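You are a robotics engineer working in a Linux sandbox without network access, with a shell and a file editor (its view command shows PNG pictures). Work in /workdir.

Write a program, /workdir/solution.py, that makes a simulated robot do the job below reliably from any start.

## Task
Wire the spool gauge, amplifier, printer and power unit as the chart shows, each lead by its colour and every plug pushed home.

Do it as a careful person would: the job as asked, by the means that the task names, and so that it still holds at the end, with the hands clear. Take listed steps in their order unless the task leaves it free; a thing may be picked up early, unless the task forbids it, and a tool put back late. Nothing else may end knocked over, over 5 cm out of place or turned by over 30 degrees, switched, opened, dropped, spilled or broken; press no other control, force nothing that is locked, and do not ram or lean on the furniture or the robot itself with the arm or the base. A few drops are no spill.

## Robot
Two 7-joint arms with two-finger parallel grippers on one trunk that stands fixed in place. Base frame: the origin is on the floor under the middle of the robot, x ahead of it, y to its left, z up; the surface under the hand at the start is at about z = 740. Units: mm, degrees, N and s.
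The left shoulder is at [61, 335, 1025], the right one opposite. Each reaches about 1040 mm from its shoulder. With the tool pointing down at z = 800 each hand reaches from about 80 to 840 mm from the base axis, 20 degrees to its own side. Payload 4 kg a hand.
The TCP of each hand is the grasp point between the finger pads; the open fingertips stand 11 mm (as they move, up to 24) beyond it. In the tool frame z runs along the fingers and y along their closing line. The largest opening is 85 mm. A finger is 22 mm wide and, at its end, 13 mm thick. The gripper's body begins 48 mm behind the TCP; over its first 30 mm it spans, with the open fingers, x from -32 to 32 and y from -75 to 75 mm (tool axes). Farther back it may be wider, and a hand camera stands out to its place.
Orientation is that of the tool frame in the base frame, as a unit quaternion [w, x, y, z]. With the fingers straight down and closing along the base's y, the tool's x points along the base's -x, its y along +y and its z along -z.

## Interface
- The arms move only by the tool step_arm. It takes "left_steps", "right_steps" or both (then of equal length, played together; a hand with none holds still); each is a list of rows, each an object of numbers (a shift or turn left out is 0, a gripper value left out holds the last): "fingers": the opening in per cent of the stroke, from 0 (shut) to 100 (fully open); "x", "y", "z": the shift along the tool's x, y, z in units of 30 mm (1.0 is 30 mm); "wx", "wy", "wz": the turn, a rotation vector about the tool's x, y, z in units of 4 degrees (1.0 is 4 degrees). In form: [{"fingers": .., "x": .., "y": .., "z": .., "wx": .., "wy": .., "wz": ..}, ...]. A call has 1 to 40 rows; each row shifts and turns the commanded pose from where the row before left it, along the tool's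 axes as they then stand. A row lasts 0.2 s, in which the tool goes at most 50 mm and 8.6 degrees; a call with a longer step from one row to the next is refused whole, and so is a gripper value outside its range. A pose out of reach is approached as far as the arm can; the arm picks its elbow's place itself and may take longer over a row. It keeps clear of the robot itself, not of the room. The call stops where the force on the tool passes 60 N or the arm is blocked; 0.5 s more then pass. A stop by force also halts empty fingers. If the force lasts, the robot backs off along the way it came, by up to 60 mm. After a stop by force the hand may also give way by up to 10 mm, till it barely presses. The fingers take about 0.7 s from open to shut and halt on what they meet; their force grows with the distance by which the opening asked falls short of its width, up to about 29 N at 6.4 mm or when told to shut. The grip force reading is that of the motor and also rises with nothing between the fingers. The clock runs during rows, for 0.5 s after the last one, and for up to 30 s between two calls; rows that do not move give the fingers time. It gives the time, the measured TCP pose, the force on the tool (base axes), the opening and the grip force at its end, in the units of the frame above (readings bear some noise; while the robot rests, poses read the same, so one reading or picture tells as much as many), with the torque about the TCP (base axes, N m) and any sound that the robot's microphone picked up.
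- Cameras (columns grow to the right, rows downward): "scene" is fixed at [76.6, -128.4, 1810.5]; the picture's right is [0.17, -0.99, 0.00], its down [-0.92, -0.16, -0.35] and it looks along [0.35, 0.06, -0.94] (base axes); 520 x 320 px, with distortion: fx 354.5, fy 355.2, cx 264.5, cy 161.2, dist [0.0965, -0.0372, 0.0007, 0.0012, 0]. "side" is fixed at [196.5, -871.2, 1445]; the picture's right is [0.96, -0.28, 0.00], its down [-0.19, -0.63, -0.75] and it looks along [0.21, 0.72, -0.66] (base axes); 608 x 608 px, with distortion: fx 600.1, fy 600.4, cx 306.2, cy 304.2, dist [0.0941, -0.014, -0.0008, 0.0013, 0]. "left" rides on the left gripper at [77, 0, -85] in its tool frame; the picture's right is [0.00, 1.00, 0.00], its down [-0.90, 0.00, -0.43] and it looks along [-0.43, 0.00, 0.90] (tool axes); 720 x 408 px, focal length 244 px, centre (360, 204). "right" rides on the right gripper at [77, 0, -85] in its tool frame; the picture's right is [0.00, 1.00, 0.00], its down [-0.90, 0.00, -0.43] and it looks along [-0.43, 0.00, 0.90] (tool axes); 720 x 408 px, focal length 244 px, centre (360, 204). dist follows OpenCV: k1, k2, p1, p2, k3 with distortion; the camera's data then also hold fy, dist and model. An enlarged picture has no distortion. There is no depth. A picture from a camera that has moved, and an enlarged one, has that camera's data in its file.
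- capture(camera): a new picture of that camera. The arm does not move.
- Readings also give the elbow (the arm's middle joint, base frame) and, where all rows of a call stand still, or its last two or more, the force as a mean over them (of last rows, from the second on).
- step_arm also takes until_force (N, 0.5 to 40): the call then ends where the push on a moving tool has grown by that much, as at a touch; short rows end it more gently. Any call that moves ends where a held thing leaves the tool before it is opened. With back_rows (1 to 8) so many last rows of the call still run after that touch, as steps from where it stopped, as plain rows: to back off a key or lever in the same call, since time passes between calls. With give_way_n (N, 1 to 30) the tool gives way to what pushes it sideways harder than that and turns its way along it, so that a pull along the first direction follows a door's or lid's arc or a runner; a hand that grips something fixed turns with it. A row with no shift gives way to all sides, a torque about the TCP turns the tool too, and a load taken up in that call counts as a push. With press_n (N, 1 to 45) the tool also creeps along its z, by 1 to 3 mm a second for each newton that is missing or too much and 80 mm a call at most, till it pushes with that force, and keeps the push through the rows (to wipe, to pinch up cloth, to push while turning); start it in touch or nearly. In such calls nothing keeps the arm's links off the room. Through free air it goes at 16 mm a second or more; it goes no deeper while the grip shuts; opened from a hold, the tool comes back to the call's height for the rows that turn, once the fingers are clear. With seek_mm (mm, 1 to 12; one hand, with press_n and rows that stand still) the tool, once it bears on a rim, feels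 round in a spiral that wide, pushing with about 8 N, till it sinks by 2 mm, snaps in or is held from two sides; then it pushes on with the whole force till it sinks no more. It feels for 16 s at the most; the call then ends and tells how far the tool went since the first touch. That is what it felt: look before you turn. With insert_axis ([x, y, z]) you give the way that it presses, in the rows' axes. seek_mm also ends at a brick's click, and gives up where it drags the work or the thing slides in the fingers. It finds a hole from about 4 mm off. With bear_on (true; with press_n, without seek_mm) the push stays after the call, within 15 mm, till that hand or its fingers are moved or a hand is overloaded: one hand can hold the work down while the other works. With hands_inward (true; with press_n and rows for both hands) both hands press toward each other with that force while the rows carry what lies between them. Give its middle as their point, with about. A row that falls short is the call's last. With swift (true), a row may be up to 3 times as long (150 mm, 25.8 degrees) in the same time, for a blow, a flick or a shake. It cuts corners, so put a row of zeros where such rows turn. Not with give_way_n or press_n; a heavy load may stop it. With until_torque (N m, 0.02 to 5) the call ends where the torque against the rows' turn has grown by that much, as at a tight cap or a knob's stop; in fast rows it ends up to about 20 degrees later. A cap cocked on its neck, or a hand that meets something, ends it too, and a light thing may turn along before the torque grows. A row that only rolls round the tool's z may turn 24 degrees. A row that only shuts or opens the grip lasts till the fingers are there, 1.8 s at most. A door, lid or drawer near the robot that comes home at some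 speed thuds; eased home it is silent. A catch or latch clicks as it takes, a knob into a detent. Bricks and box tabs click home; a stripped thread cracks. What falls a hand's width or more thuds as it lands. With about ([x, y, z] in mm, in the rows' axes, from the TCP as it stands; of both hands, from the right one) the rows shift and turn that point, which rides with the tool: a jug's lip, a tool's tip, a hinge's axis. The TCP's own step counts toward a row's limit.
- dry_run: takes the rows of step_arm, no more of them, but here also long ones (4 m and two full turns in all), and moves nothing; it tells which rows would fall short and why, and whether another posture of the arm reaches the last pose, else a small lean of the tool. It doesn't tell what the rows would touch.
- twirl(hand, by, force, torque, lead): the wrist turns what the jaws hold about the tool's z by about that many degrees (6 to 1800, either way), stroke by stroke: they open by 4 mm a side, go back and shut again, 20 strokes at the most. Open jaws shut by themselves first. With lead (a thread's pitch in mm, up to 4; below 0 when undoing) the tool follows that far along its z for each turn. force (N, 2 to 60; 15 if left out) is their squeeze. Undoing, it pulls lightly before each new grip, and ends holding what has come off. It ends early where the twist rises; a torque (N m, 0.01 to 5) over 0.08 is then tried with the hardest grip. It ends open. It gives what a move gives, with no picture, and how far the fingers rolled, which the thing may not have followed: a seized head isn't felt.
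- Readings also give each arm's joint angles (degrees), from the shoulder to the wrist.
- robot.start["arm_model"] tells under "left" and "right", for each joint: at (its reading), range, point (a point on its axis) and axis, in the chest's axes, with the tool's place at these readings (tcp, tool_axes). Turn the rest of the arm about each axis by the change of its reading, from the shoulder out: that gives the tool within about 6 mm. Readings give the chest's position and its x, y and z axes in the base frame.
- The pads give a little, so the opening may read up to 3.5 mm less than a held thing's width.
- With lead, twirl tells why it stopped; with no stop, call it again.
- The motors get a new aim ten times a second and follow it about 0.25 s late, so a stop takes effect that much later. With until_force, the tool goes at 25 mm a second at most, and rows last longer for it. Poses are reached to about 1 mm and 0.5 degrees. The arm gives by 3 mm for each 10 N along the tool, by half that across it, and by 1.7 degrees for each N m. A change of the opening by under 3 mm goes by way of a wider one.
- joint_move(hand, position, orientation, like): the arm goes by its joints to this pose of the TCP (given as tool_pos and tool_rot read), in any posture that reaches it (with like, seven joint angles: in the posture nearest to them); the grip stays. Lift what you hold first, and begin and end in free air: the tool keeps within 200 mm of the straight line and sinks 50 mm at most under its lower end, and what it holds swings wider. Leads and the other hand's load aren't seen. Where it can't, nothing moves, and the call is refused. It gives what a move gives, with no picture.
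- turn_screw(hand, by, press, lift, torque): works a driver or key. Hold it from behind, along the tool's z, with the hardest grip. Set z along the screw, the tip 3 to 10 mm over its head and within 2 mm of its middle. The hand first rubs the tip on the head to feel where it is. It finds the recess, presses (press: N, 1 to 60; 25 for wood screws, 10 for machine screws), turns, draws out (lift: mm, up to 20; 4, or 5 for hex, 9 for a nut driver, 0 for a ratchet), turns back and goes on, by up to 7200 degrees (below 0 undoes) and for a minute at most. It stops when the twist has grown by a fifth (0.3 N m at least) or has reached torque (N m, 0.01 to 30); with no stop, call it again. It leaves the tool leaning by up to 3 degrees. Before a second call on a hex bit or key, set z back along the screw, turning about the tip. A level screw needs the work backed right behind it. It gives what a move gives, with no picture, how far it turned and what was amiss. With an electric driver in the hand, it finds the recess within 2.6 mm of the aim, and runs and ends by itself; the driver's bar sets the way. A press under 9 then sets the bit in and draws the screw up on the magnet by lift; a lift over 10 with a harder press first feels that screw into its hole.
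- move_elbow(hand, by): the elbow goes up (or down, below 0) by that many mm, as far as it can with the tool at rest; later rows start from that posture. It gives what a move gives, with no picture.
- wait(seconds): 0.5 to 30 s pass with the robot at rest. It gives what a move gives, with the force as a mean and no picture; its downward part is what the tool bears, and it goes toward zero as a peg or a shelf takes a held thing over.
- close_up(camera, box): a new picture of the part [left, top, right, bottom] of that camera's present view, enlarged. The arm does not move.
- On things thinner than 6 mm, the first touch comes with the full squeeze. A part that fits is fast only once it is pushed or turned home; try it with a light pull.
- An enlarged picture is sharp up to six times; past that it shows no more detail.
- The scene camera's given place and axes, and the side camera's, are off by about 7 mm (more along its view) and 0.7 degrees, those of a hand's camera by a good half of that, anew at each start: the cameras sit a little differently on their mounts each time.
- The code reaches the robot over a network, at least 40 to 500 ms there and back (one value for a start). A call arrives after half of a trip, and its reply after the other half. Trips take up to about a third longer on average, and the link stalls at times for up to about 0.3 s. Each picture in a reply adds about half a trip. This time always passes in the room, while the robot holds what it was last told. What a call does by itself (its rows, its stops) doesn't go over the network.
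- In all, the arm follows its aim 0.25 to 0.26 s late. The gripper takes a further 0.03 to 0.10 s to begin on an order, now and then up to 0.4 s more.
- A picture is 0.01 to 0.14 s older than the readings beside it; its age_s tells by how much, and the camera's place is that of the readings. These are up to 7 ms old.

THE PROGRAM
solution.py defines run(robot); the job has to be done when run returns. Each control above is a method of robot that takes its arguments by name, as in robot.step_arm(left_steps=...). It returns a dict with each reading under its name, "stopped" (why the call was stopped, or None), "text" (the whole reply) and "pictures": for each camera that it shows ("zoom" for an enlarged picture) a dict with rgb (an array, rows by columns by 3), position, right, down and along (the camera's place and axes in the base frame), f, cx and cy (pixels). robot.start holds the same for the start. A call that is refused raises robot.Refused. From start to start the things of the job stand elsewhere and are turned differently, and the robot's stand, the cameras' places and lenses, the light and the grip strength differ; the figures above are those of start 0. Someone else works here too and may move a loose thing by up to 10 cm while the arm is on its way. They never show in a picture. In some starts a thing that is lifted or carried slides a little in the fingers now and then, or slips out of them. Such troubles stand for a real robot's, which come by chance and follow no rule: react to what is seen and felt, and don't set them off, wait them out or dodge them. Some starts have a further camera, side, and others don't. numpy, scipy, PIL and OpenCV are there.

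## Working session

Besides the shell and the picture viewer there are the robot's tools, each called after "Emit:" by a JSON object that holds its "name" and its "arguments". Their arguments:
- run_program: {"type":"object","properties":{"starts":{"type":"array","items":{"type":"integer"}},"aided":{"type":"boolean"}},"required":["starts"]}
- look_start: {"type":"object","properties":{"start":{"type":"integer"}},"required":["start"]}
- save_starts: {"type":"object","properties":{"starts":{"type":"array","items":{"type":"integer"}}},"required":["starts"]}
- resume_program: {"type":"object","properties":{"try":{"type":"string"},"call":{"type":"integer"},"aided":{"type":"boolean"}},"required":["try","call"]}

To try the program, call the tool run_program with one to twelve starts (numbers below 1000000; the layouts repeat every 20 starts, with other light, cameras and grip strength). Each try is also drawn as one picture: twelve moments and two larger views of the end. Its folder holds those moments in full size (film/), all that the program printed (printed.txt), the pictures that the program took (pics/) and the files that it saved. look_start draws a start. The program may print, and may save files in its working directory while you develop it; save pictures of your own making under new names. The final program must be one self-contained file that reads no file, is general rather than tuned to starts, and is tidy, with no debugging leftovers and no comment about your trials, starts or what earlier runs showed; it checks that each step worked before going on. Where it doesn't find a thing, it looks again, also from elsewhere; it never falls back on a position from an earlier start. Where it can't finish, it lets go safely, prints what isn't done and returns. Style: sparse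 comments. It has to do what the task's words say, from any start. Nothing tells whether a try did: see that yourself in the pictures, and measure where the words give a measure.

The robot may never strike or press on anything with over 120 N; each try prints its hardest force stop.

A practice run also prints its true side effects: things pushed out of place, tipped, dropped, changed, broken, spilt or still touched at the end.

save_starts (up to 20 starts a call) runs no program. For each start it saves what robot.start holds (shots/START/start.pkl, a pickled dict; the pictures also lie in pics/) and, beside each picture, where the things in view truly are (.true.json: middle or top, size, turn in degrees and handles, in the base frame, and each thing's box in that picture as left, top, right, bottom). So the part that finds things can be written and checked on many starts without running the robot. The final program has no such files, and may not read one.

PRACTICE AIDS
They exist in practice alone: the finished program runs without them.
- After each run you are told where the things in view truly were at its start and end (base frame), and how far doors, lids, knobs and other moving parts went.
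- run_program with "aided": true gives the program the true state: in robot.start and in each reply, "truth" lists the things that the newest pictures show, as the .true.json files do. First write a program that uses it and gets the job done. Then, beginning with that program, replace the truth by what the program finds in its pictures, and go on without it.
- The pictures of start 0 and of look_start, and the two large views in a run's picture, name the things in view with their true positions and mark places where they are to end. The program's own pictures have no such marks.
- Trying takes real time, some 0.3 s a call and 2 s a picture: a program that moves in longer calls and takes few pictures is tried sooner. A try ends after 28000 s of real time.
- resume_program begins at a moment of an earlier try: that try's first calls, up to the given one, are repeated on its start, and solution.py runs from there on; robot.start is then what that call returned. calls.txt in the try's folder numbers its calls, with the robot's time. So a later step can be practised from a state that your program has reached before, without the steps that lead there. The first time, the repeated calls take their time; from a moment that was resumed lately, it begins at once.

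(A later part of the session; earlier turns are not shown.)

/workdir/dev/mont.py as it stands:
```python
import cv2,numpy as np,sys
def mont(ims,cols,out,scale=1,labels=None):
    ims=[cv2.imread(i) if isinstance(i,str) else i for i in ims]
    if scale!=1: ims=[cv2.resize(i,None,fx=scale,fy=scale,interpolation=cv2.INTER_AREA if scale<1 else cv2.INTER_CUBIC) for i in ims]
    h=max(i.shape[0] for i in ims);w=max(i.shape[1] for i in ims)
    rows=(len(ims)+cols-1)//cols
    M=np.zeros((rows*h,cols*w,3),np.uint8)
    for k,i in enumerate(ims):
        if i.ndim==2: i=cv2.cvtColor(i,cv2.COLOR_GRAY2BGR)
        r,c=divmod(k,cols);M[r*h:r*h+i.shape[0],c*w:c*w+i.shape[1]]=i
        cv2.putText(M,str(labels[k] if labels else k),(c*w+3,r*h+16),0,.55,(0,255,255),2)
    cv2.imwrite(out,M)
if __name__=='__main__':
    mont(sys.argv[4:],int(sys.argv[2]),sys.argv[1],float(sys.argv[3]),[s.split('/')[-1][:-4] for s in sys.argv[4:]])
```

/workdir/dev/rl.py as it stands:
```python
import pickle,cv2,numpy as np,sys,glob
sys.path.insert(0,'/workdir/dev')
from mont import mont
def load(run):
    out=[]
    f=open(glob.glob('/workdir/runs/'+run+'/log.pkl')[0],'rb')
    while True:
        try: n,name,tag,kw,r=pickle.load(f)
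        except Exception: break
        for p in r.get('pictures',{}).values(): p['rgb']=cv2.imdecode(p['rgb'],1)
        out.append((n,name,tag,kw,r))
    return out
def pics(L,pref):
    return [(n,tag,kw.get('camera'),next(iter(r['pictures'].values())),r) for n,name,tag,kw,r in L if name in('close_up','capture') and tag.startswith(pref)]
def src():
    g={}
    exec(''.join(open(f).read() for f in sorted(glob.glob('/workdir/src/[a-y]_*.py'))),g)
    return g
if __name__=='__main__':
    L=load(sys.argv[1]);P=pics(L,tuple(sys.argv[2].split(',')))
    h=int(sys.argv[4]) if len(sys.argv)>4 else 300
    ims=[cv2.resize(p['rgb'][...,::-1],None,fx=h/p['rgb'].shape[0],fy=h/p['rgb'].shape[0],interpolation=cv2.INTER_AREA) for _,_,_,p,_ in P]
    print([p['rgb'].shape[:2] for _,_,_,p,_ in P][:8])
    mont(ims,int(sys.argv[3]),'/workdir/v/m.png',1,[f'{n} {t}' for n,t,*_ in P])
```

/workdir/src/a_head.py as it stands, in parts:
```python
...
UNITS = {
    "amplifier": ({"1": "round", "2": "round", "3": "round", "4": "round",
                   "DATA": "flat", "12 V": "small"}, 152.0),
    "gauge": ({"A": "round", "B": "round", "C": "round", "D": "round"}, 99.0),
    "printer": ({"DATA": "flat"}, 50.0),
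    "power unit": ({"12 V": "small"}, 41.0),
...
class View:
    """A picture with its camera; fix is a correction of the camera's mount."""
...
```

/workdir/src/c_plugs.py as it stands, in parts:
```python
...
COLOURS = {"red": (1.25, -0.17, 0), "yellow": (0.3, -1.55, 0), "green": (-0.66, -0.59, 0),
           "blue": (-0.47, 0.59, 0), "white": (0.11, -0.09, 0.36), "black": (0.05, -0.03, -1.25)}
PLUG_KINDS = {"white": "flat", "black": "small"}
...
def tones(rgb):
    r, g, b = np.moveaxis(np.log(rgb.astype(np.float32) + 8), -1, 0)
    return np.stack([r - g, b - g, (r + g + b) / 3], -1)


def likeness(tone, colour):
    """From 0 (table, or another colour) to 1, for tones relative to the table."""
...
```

View /workdir/v/m.png

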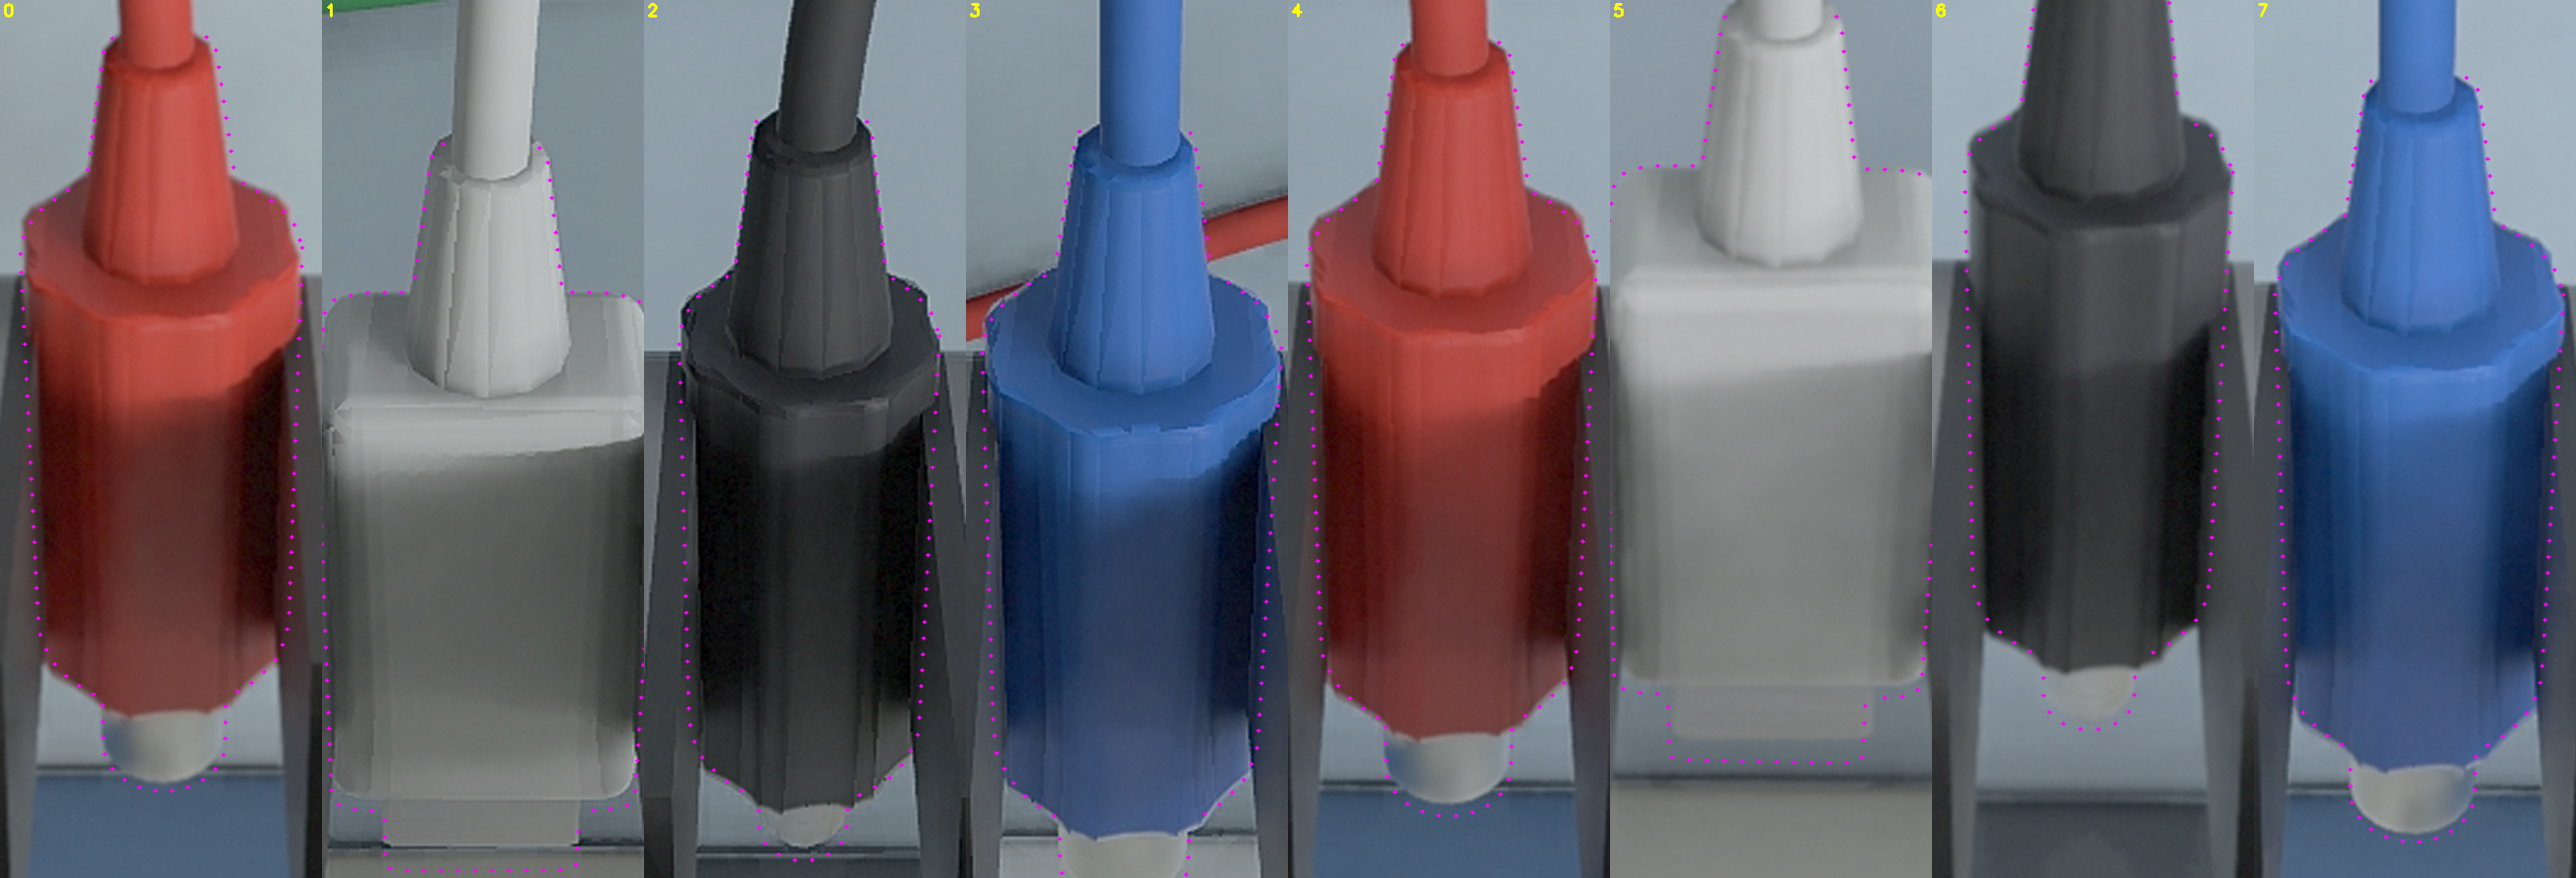

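```bash
cd /workdir/dev && cat > c1.py <<'EOF'
from rl import *
ims=[]
for s in (0,2,11,13):
    L=load(f'006_start{s}');p=pics(L,'chart')[0][3];ims.append(p['rgb'][::-1,::-1,::-1].copy())
    print(s,[[int(a) for a in r[h+'_joint angles']] for n,name,tag,kw,r in [x for x in L if x[1]=='step_arm'][-1:] for h in('left','right')])
mont(ims,2,'/workdir/v/m.png')
EOF
python3 c1.py; grep -B1 'close_up left survey' ../runs/006_start0/trace.txt | grep -o 'q\[[^]]*\]' | paste - -; grep cpu ../runs/006*/trace.txt
```

```text
0 [[-34, 13, -64, 90, -167, -83, -31], [-71, 24, -88, 91, -155, -88, -16]]
2 [[-55, 11, -67, 92, -169, -83, -13], [-54, 29, -95, 91, 29, 91, 139]]
11 [[-13, 32, -62, 70, -151, -93, -42], [-51, 32, -67, 72, -150, -93, -10]]
13 [[-28, 23, -64, 81, -158, -87, -35], [-58, 39, -95, 82, 40, 99, 148]]
q[-40, 27, -89, 89, -151, -90, -49]	q[-70, 30, -94, 90, -150, -91, -23]
q[-41, 25, -86, 90, -154, -88, -45]	q[-70, 28, -93, 91, -151, -90, -22]
q[-40, 25, -85, 89, -155, -88, -45]	q[-70, 28, -92, 90, -151, -90, -21]
q[-40, 24, -85, 89, -155, -88, -45]	q[-71, 24, -86, 90, -156, -88, -16]
q[-41, 24, -85, 90, -155, -87, -44]	q[-70, 29, -94, 91, -150, -90, -23]
q[-41, 24, -85, 90, -155, -87, -44]	q[-70, 30, -95, 90, -149, -91, -24]
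q[-41, 24, -84, 89, -156, -88, -43]	q[-71, 24, -88, 91, -155, -87, -17]
q[-34, 14, -64, 90, -167, -83, -31]	q[-71, 24, -87, 90, -155, -88, -16]
q[-34, 13, -64, 90, -167, -83, -31]	q[-71, 24, -88, 91, -155, -88, -16]
../runs/006_start0/trace.txt:cpu 14.951928073
../runs/006_start11/trace.txt:cpu 14.980589877
../runs/006_start13/trace.txt:cpu 13.210417607
../runs/006_start2/trace.txt:cpu 13.682369344
```

View /workdir/v/m.png

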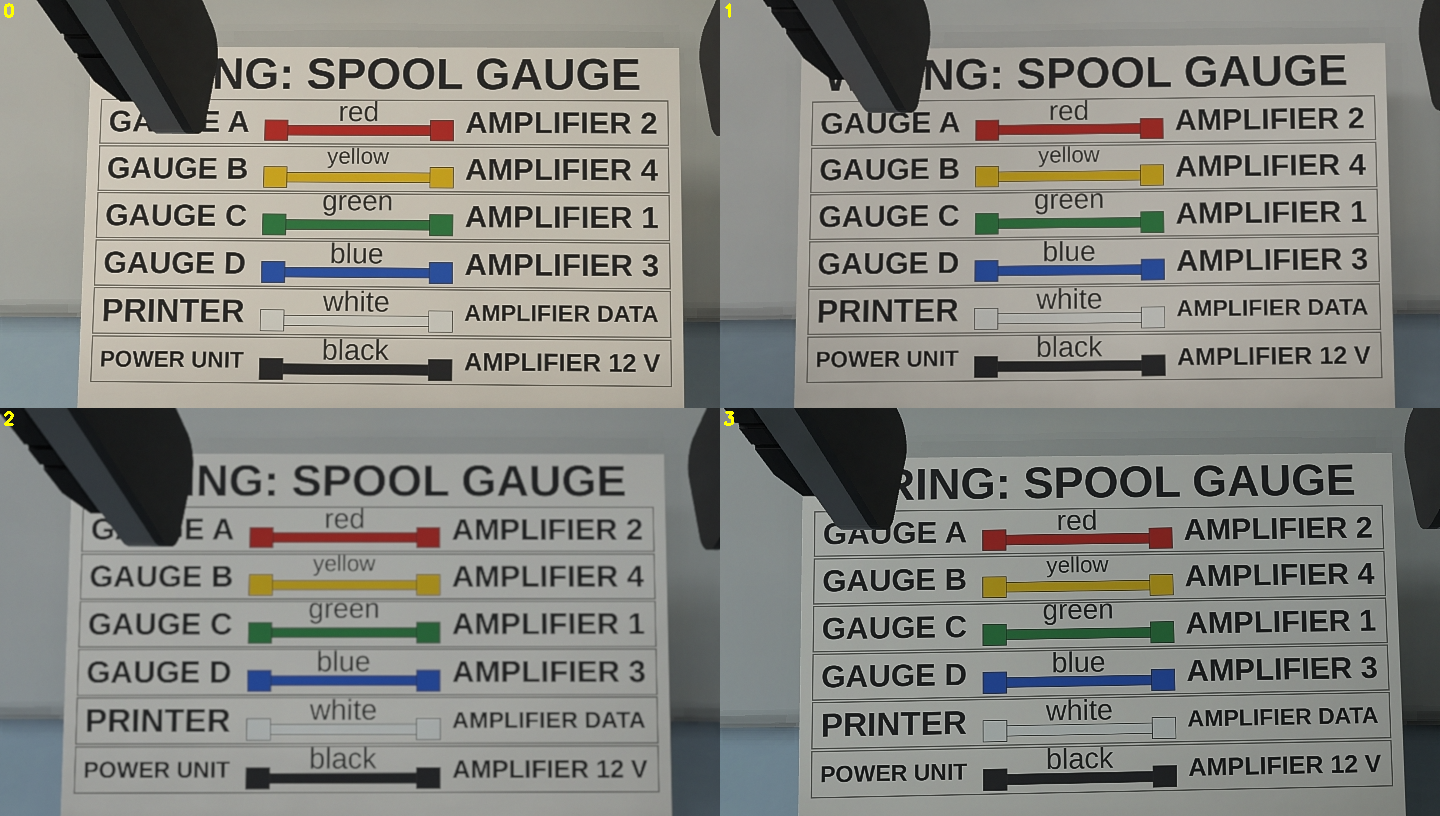

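```bash
cd /workdir && for s in 2 13 11; do head -4 runs/006_start$s/trace.txt | cut -c1-300; done; python3 - <<'EOF'
import pickle
for s in (0,2,13,11):
    S=pickle.load(open(f'/workdir/shots/{s}/start.pkl','rb'))
    print(s,S['left_joint angles'],S['right_joint angles'],S['left_tool_pos'],S['right_tool_pos'],S['chest position'])
print(S['arm_model']['right'])
EOF
cat dev/k2.py; cat dev/kin.py | head -40
```

```text
   # 1 step_arm 2.1 l [389.6, 299.7, 1119.5] F[0.4, 1.1, 0.8] w85.0 q[-14, 3, -20, 90, 1, 87, 173] r [389.3, -299.1, 1119.7] F[-0.2, -0.7, 0.1] w85.0 q[-40, 5, -49, 89, 3, 87, 170] 
   # 2 joint_move 15.5 l [390.2, 300.4, 1119.7] F[0.4, -0.6, 0.4] w85.0 q[-60, 22, -93, 89, -157, -92, -32] 
   # 3 joint_move REFUSED it found no way there; nothing moved
   # 4 step_arm 18.2 r [429.9, -200.2, 1080.0] F[0.7, -0.5, 0.3] w85.0 q[-33, -2, -56, 105, 8, 55, 152] 
   # 1 step_arm 2.0 l [391.2, 300.4, 1119.7] F[0.4, -0.5, 0.0] w85.2 q[-20, 3, -26, 89, 1, 87, 173] r [392.1, -302.4, 1119.7] F[-0.3, -0.6, 0.0] w85.2 q[-60, 21, -91, 88, 21, 91, 149] 
   # 2 joint_move 15.2 l [389.7, 300.5, 1120.0] F[0.3, 0.3, 0.9] w85.2 q[-60, 23, -93, 89, -157, -92, -32] 
   # 3 joint_move REFUSED it found no way there; nothing moved
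   # 4 step_arm 17.5 r [429.2, -201.9, 1079.7] F[-0.1, 0.0, -0.4] w85.2 q[-64, 9, -100, 105, 25, 59, 136] 
   # 1 step_arm 2.5 l [390.0, 299.6, 1122.2] F[0.5, -0.2, -0.4] w85.2 q[-19, 3, -26, 89, 1, 87, 173] r [390.3, -299.0, 1119.5] F[-0.6, 0.6, 0.0] w85.4 q[-60, 19, -88, 89, 19, 90, 152] 
   # 2 joint_move 15.7 l [390.3, 299.9, 1119.7] F[0.1, -0.3, 1.2] w85.2 q[-60, 22, -93, 89, -157, -92, -32] 
   # 3 joint_move 32.1 r [390.0, -300.0, 1120.4] F[0.3, -0.2, 0.3] w85.4 q[-60, 23, -93, 89, -156, -92, -32] 
   # 4 step_arm 34.1 r [431.1, -200.3, 1079.4] F[0.0, 0.4, -0.1] w85.4 q[-59, 11, -96, 105, -152, -61, -46] 
0 [11.6, 17.6, -22.5, 78.7, 6.7, 85.0, 146.3] [-44.9, 37.6, -86.7, 91.3, 37.6, 86.9, 136.8] [440.5, 131.5, 1090.5] [455.4, -296.4, 1039.7] [0.1, 0.2, 1024.8]
2 [2.6, 14.5, -28.1, 83.0, 6.8, 84.1, 149.4] [-11.4, 29.4, -46.5, 79.5, 21.2, 80.0, 145.0] [428.8, 166.3, 1091.9] [507.4, -194.5, 1032.0] [0.0, -0.0, 1024.8]
13 [1.7, 18.4, -33.2, 86.8, 10.2, 77.8, 144.3] [-34.3, 34.6, -73.3, 89.2, 33.4, 81.3, 138.6] [435.5, 147.8, 1050.4] [477.4, -259.4, 1021.1] [-0.1, 0.0, 1024.8]
11 [15.6, 36.2, -28.6, 55.2, 16.4, 91.9, 141.1] [-43.3, 31.3, -74.9, 82.5, 30.2, 88.7, 150.0] [539.1, 67.7, 1069.3] [478.2, -321.3, 1074.3] [-0.0, 0.1, 1024.9]
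{'at': [-43.26, 31.28, -74.95, 82.49, 30.17, 88.65, 149.97], 'range': [[-175.0, 175.0], [-126.0, 126.0], [-175.0, 175.0], [2.0, 145.0], [-175.0, 175.0], [-117.0, 117.0], [-175.0, 175.0]], 'point': [[60.0, -330.0, -128.4], [56.3, -333.9, 0.0], [131.5, -413.4, 179.8], [208.4, -483.5, 362.8], [386.1, -374.5, 361.4], [477.8, -321.4, 359.1], [478.0, -321.3, 191.6]], 'axis': [[0.0, 0.0, 1.0], [0.6853, 0.7282, 0.0], [-0.3782, 0.3559, -0.8546], [-0.423, 0.7547, 0.5015], [-0.8658, -0.4999, 0.022], [-0.5, 0.866, -0.0011], [-0.0019, 0.0003, 1.0]], 'slides': [False, False, False, False, False, False, False], 'tcp': [478.2, -321.3, 49.6], 'tool_axes': [[-1.0, 0.0004, -0.0019], [0.0004, 1.0, -0.0003], [0.0019, -0.0003, -1.0]]}
import sys;sys.path.insert(0,'dev')
from kin import *
def seed(side,p,R,sw,flip):
    sg=1 if side=='left' else -1
    S=np.array([60,335*sg,1025.]);W=p-R[:,2]*309.5;d=np.linalg.norm(W-S);n=(W-S)/d
    a=(420.8**2-314.4**2+d*d)/(2*d);h=np.sqrt(420.8**2-a*a)
    up=unit(np.array([0,0,1.])-n*n[2]);out=np.cross(up,n)*sg
    E=S+a*n+h*(up*np.cos(np.radians(sw))+out*np.sin(np.radians(sw)))
    u=unit(E-S);f=unit(W-E);y=unit(np.cross(u,f));R3=np.stack([np.cross(y,u),y,u],1)
    q1,q2,q3=Rot.from_matrix(R3).as_euler('ZYZ');q4=np.arccos(u@f)
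    R4=R3@Rot.from_rotvec([0,q4,0]).as_matrix()
    q5,q6,q7=Rot.from_matrix(R4.T@R@np.diag([-1,-1,1.])).as_euler('ZYZ')
    if flip:q5+=np.pi;q6=-q6;q7+=np.pi
    q=np.array([q1,q2,q3,q4,q5,q6,q7])*np.array([-sg,1,sg,1,sg,1,sg])
    return (q+np.pi)%(2*np.pi)-np.pi
if __name__=='__main__':
  for side,sg in(('left',1),('right',-1)):
    K=Kin(st,side)
    for y in(130,230,330,450):
      for sw in(20,35,50):
        p=np.array([400,y*sg,1095.]);q=K.ik(seed(side,p,toolR(0),sw,1),p,toolR(0));print(side,y,sw,np.degrees(q),K.fk(q)[2][3])
import sys;sys.path.insert(0,'dev')
from base import *
np.set_printoptions(precision=1,suppress=True,linewidth=160)
st=pickle.load(open('shots/0/start.pkl','rb'))
def rod(a,t):
    K=np.array([[0,-a[2],a[1]],[a[2],0,-a[0]],[-a[1],a[0],0]]);return np.eye(3)+np.sin(t)*K+(1-np.cos(t))*K@K
class Kin:
    def __init__(s,st,side):
        m=st['arm_model'][side];s.at=np.radians(m['at']);s.pt=np.array(m['point'])+st['chest position'];s.ax=np.array([unit(a) for a in m['axis']])
        s.tcp=np.array(m['tcp'])+st['chest position'];s.R=np.array(m['tool_axes']).T
    def fk(s,q):
        R=np.eye(3);t=np.zeros(3);P=[];A=[]
        for i in range(7):
            p=R@s.pt[i]+t;a=R@s.ax[i];P.append(p);A.append(a)
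            Q=rod(a,q[i]-s.at[i]);R=Q@R;t=Q@(t-p)+p
        return R@s.tcp+t,R@s.R,np.array(P),np.array(A)
    def ik(s,q,p,R,W=np.ones(7)):
        for it in range(20):
            x,Rc,P,A=s.fk(q);e=np.r_[(p-x)/300,Rot.from_matrix(R@Rc.T).as_rotvec()]
            if np.abs(e).max()<1e-4:break
            J=np.vstack([np.cross(A,x-P).T/300,A.T])*W
            q=q+W*(J.T@np.linalg.solve(J@J.T+1e-4*np.eye(6),e))
        return q
    def path(s,q,p,R,n=30):
        x,Rc,_,_=s.fk(q);rv=Rot.from_matrix(Rc.T@R).as_rotvec()
        for i in range(1,n+1): q=s.ik(q,x+(p-x)*i/n,Rc@Rot.from_rotvec(rv*i/n).as_matrix())
        return q
if __name__=='__main__':
  for side,seq in [('left',[([490.7,306.9,812.4],toolR(92,15),[18.2,37.1,7.5,105.4,14.8,42.5,64.4]),([491.1,305.9,768.2],toolR(92,15),[18.6,42.3,7.9,106.8,15.7,36.0,62.3]),([489.6,305.1,818.2],toolR(92,15),[18.0,36.3,6.7,105.5,15.4,43.1,63.8]),([529.5,243,798.3],toolR(0,15),[0.0,36.8,-17.8,114.4,44.0,20.7,126.7]),([553.0,243.2,797.3],toolR(0,15),[-1.8,39.0,-19.9,109.9,42.9,23.6,129.2]),([570.4,246.5,800.8],toolR(0,15),[-5.1,41.8,-24.6,103.2,39.5,31.6,134.4])]),
   ('right',[([480.2,-99.9,900.2],toolR(0,30),[6.0,30.4,-47.8,118.7,75.5,44.3,74.6]),([520.3,-159.8,801.2],toolR(0,40),[5.1,47.5,-38.7,131.4,124.3,53.9,34.3]),([520.6,-350.8,800.3],toolR(0,40),[-30.6,45.8,-35.7,140.4,156.4,44.5,36.3]),([472.6,-236.5,800.6],toolR(0,0),[41.7,41.3,43.4,111.0,139.2,-44.2,25.5]),([453.1,-335,802],toolR(0,0),[28.3,38.1,42.3,116.7,139.7,-40.4,40.2]),([447.4,-541.3,800.7],toolR(0,0),[-2.2,41.9,40.5,107.3,142.0,-45.2,63.5])])]:
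    K=Kin(st,side);q=K.at
    for p,R,qq in seq:
        q2=K.path(q,np.array(p),R);q=np.radians(qq)
        print(np.degrees(q2),np.array(qq),K.fk(q)[0]-p)
  for side in('left','right'):
    K=Kin(st,side);x,R,P,A=K.fk(np.zeros(7));print(x,R,P,A,sep='\n')
```

```bash
cd /workdir && cat > src/c_chart.py <<'EOF'


# ------------------------------------------------------------------- chart

GLYPHS = {
    "A": "..#.. .###. .#.#. .#.#. .###. ##.## #...#",
    "B": "####. #..## #..## ####. #...# #...# ####.",
    "C": ".###. ##.## #.... #.... #.... ##.## .###.",
    "D": "####. #..## #...# #...# #...# #..## ####.",
    "1": ".##.. ###.. ..#.. ..#.. ..#.. ..#.. #####",
    "2": ".###. ##.## ...## ..##. .##.. ##... #####",
    "3": ".###. #..## ...## ..##. ...## #..## .###.",
    "4": "..##. ..##. .#.#. #..#. ##### ...#. ...#.",
}


def name_glyphs(patches, names):
    """Gives each patch of ink one of the names, or None if that is not plain."""
    shapes = [[c == "#" for c in GLYPHS[n].replace(" ", "")] for n in names]
    inks = [cv2.resize(p, (5, 7), interpolation=cv2.INTER_AREA).ravel() for p in patches]
    match = np.corrcoef(inks, shapes)[:len(inks), len(inks):]
    rows, columns = linear_sum_assignment(-match)
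    return [names[c] for c in columns] if match[rows, columns].min() > 0.55 else None


def read_chart(view):
    """{colour: [(unit, socket), (unit, socket)]}, or None if the chart is not legible."""
    rgb = np.ascontiguousarray(view.rgb[::-1, ::-1])
    tone = tones(rgb)
    tone -= np.median(tone.reshape(-1, 3), 0)
    paper = cv2.morphologyEx(tone[..., 2], cv2.MORPH_CLOSE, np.ones((15, 15)))
    ink = (paper - tone[..., 2] > 0.55).astype(np.uint8)
    _, parts, boxes, centres = cv2.connectedComponentsWithStats(ink)
    colours = [c for c in COLOURS if c not in PLUG_KINDS]
    ends = []
    for colour in colours:
        bars, count = ndimage.label(likeness(tone, colour) > 0.7)
        if not count:
            return None
        y, x = np.nonzero(bars == 1 + np.bincount(bars.ravel())[1:].argmax())
        length = max(np.ptp(x), 1)
        along = (centres[:, 0] - x.min()) / length
        rise = (np.polyval(np.polyfit(x, y, 1), centres[:, 0]) - centres[:, 1]) / length
        width, height = boxes[:, 2] / length, boxes[:, 3] / length
        letter = (np.abs(rise - 0.04) < 0.05) & (np.abs(height - 0.11) < 0.04) & (width > 0.04)
        words = [letter & (along > -0.5) & (along < 0), letter & (along > 1) & (along < 2.15)]
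        if not all(w.any() for w in words):
            return None
        last = [np.where(w, along, -9).argmax() for w in words]
        ends.append([(parts[ndimage.find_objects(parts)[k - 1]] == k).astype(np.float32)
                     for k in last])
    letters = name_glyphs([e[0] for e in ends], "ABCD")
    digits = name_glyphs([e[1] for e in ends], "1234")
    if not (letters and digits):
        return None
    wiring = {c: [("gauge", a), ("amplifier", b)] for c, a, b in zip(colours, letters, digits)}
    for colour, kind in PLUG_KINDS.items():
        wiring[colour] = [(name, label) for name, (sockets, _) in UNITS.items()
                          for label in sockets if sockets[label] == kind]
    return wiring
EOF
mv src/c_plugs.py src/d_plugs.py; mv src/d_arms.py src/e_arms.py
cd dev && cat > c2.py <<'EOF'
from rl import *
G=src();globals().update(G)
o=G['linear_sum_assignment']
def spy(m): print(np.round(-m,2).diagonal(),np.round(np.sort(-m,1)[:,-2:].T,2).tolist());return o(m)
G['linear_sum_assignment']=spy
for s in (0,2,11,13):
    L=load(f'006_start{s}');p=pics(L,'chart')[0][3];print(read_chart(View(p)))
EOF
python3 c2.py
```

```text
[0.9  0.88 0.9  0.88] [[-0.31, 0.59, 0.53, 0.54], [0.9, 0.88, 0.9, 0.88]]
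[ 0.42 -0.1   0.1   0.01] [[0.42, 0.19, 0.36, 0.48], [0.91, 0.9, 0.94, 0.83]]
{'red': [('gauge', 'A'), ('amplifier', '2')], 'yellow': [('gauge', 'B'), ('amplifier', '4')], 'green': [('gauge', 'C'), ('amplifier', '1')], 'blue': [('gauge', 'D'), ('amplifier', '3')], 'white': [('amplifier', 'DATA'), ('printer', 'DATA')], 'black': [('amplifier', '12 V'), ('power unit', '12 V')]}
[0.9  0.87 0.89 0.9 ] [[-0.27, 0.57, 0.55, 0.56], [0.9, 0.87, 0.89, 0.9]]
[ 0.48 -0.08  0.02 -0.04] [[0.48, 0.21, 0.35, 0.48], [0.93, 0.88, 0.96, 0.85]]
{'red': [('gauge', 'A'), ('amplifier', '2')], 'yellow': [('gauge', 'B'), ('amplifier', '4')], 'green': [('gauge', 'C'), ('amplifier', '1')], 'blue': [('gauge', 'D'), ('amplifier', '3')], 'white': [('amplifier', 'DATA'), ('printer', 'DATA')], 'black': [('amplifier', '12 V'), ('power unit', '12 V')]}
[0.85 0.88 0.8  0.95] [[-0.14, 0.65, 0.53, 0.61], [0.85, 0.88, 0.8, 0.95]]
[ 0.34 -0.2   0.01 -0.04] [[0.34, 0.18, 0.16, 0.5], [0.87, 0.69, 0.89, 0.83]]
{'red': [('gauge', 'A'), ('amplifier', '2')], 'yellow': [('gauge', 'B'), ('amplifier', '4')], 'green': [('gauge', 'C'), ('amplifier', '1')], 'blue': [('gauge', 'D'), ('amplifier', '3')], 'white': [('amplifier', 'DATA'), ('printer', 'DATA')], 'black': [('amplifier', '12 V'), ('power unit', '12 V')]}
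[0.87 0.87 0.92 0.92] [[-0.2, 0.61, 0.57, 0.62], [0.87, 0.87, 0.92, 0.92]]
[ 0.4  -0.11  0.06 -0.  ] [[0.49, 0.14, 0.28, 0.54], [0.93, 0.84, 0.93, 0.86]]
{'red': [('gauge', 'A'), ('amplifier', '2')], 'yellow': [('gauge', 'B'), ('amplifier', '4')], 'green': [('gauge', 'C'), ('amplifier', '1')], 'blue': [('gauge', 'D'), ('amplifier', '3')], 'white': [('amplifier', 'DATA'), ('printer', 'DATA')], 'black': [('amplifier', '12 V'), ('power unit', '12 V')]}
```

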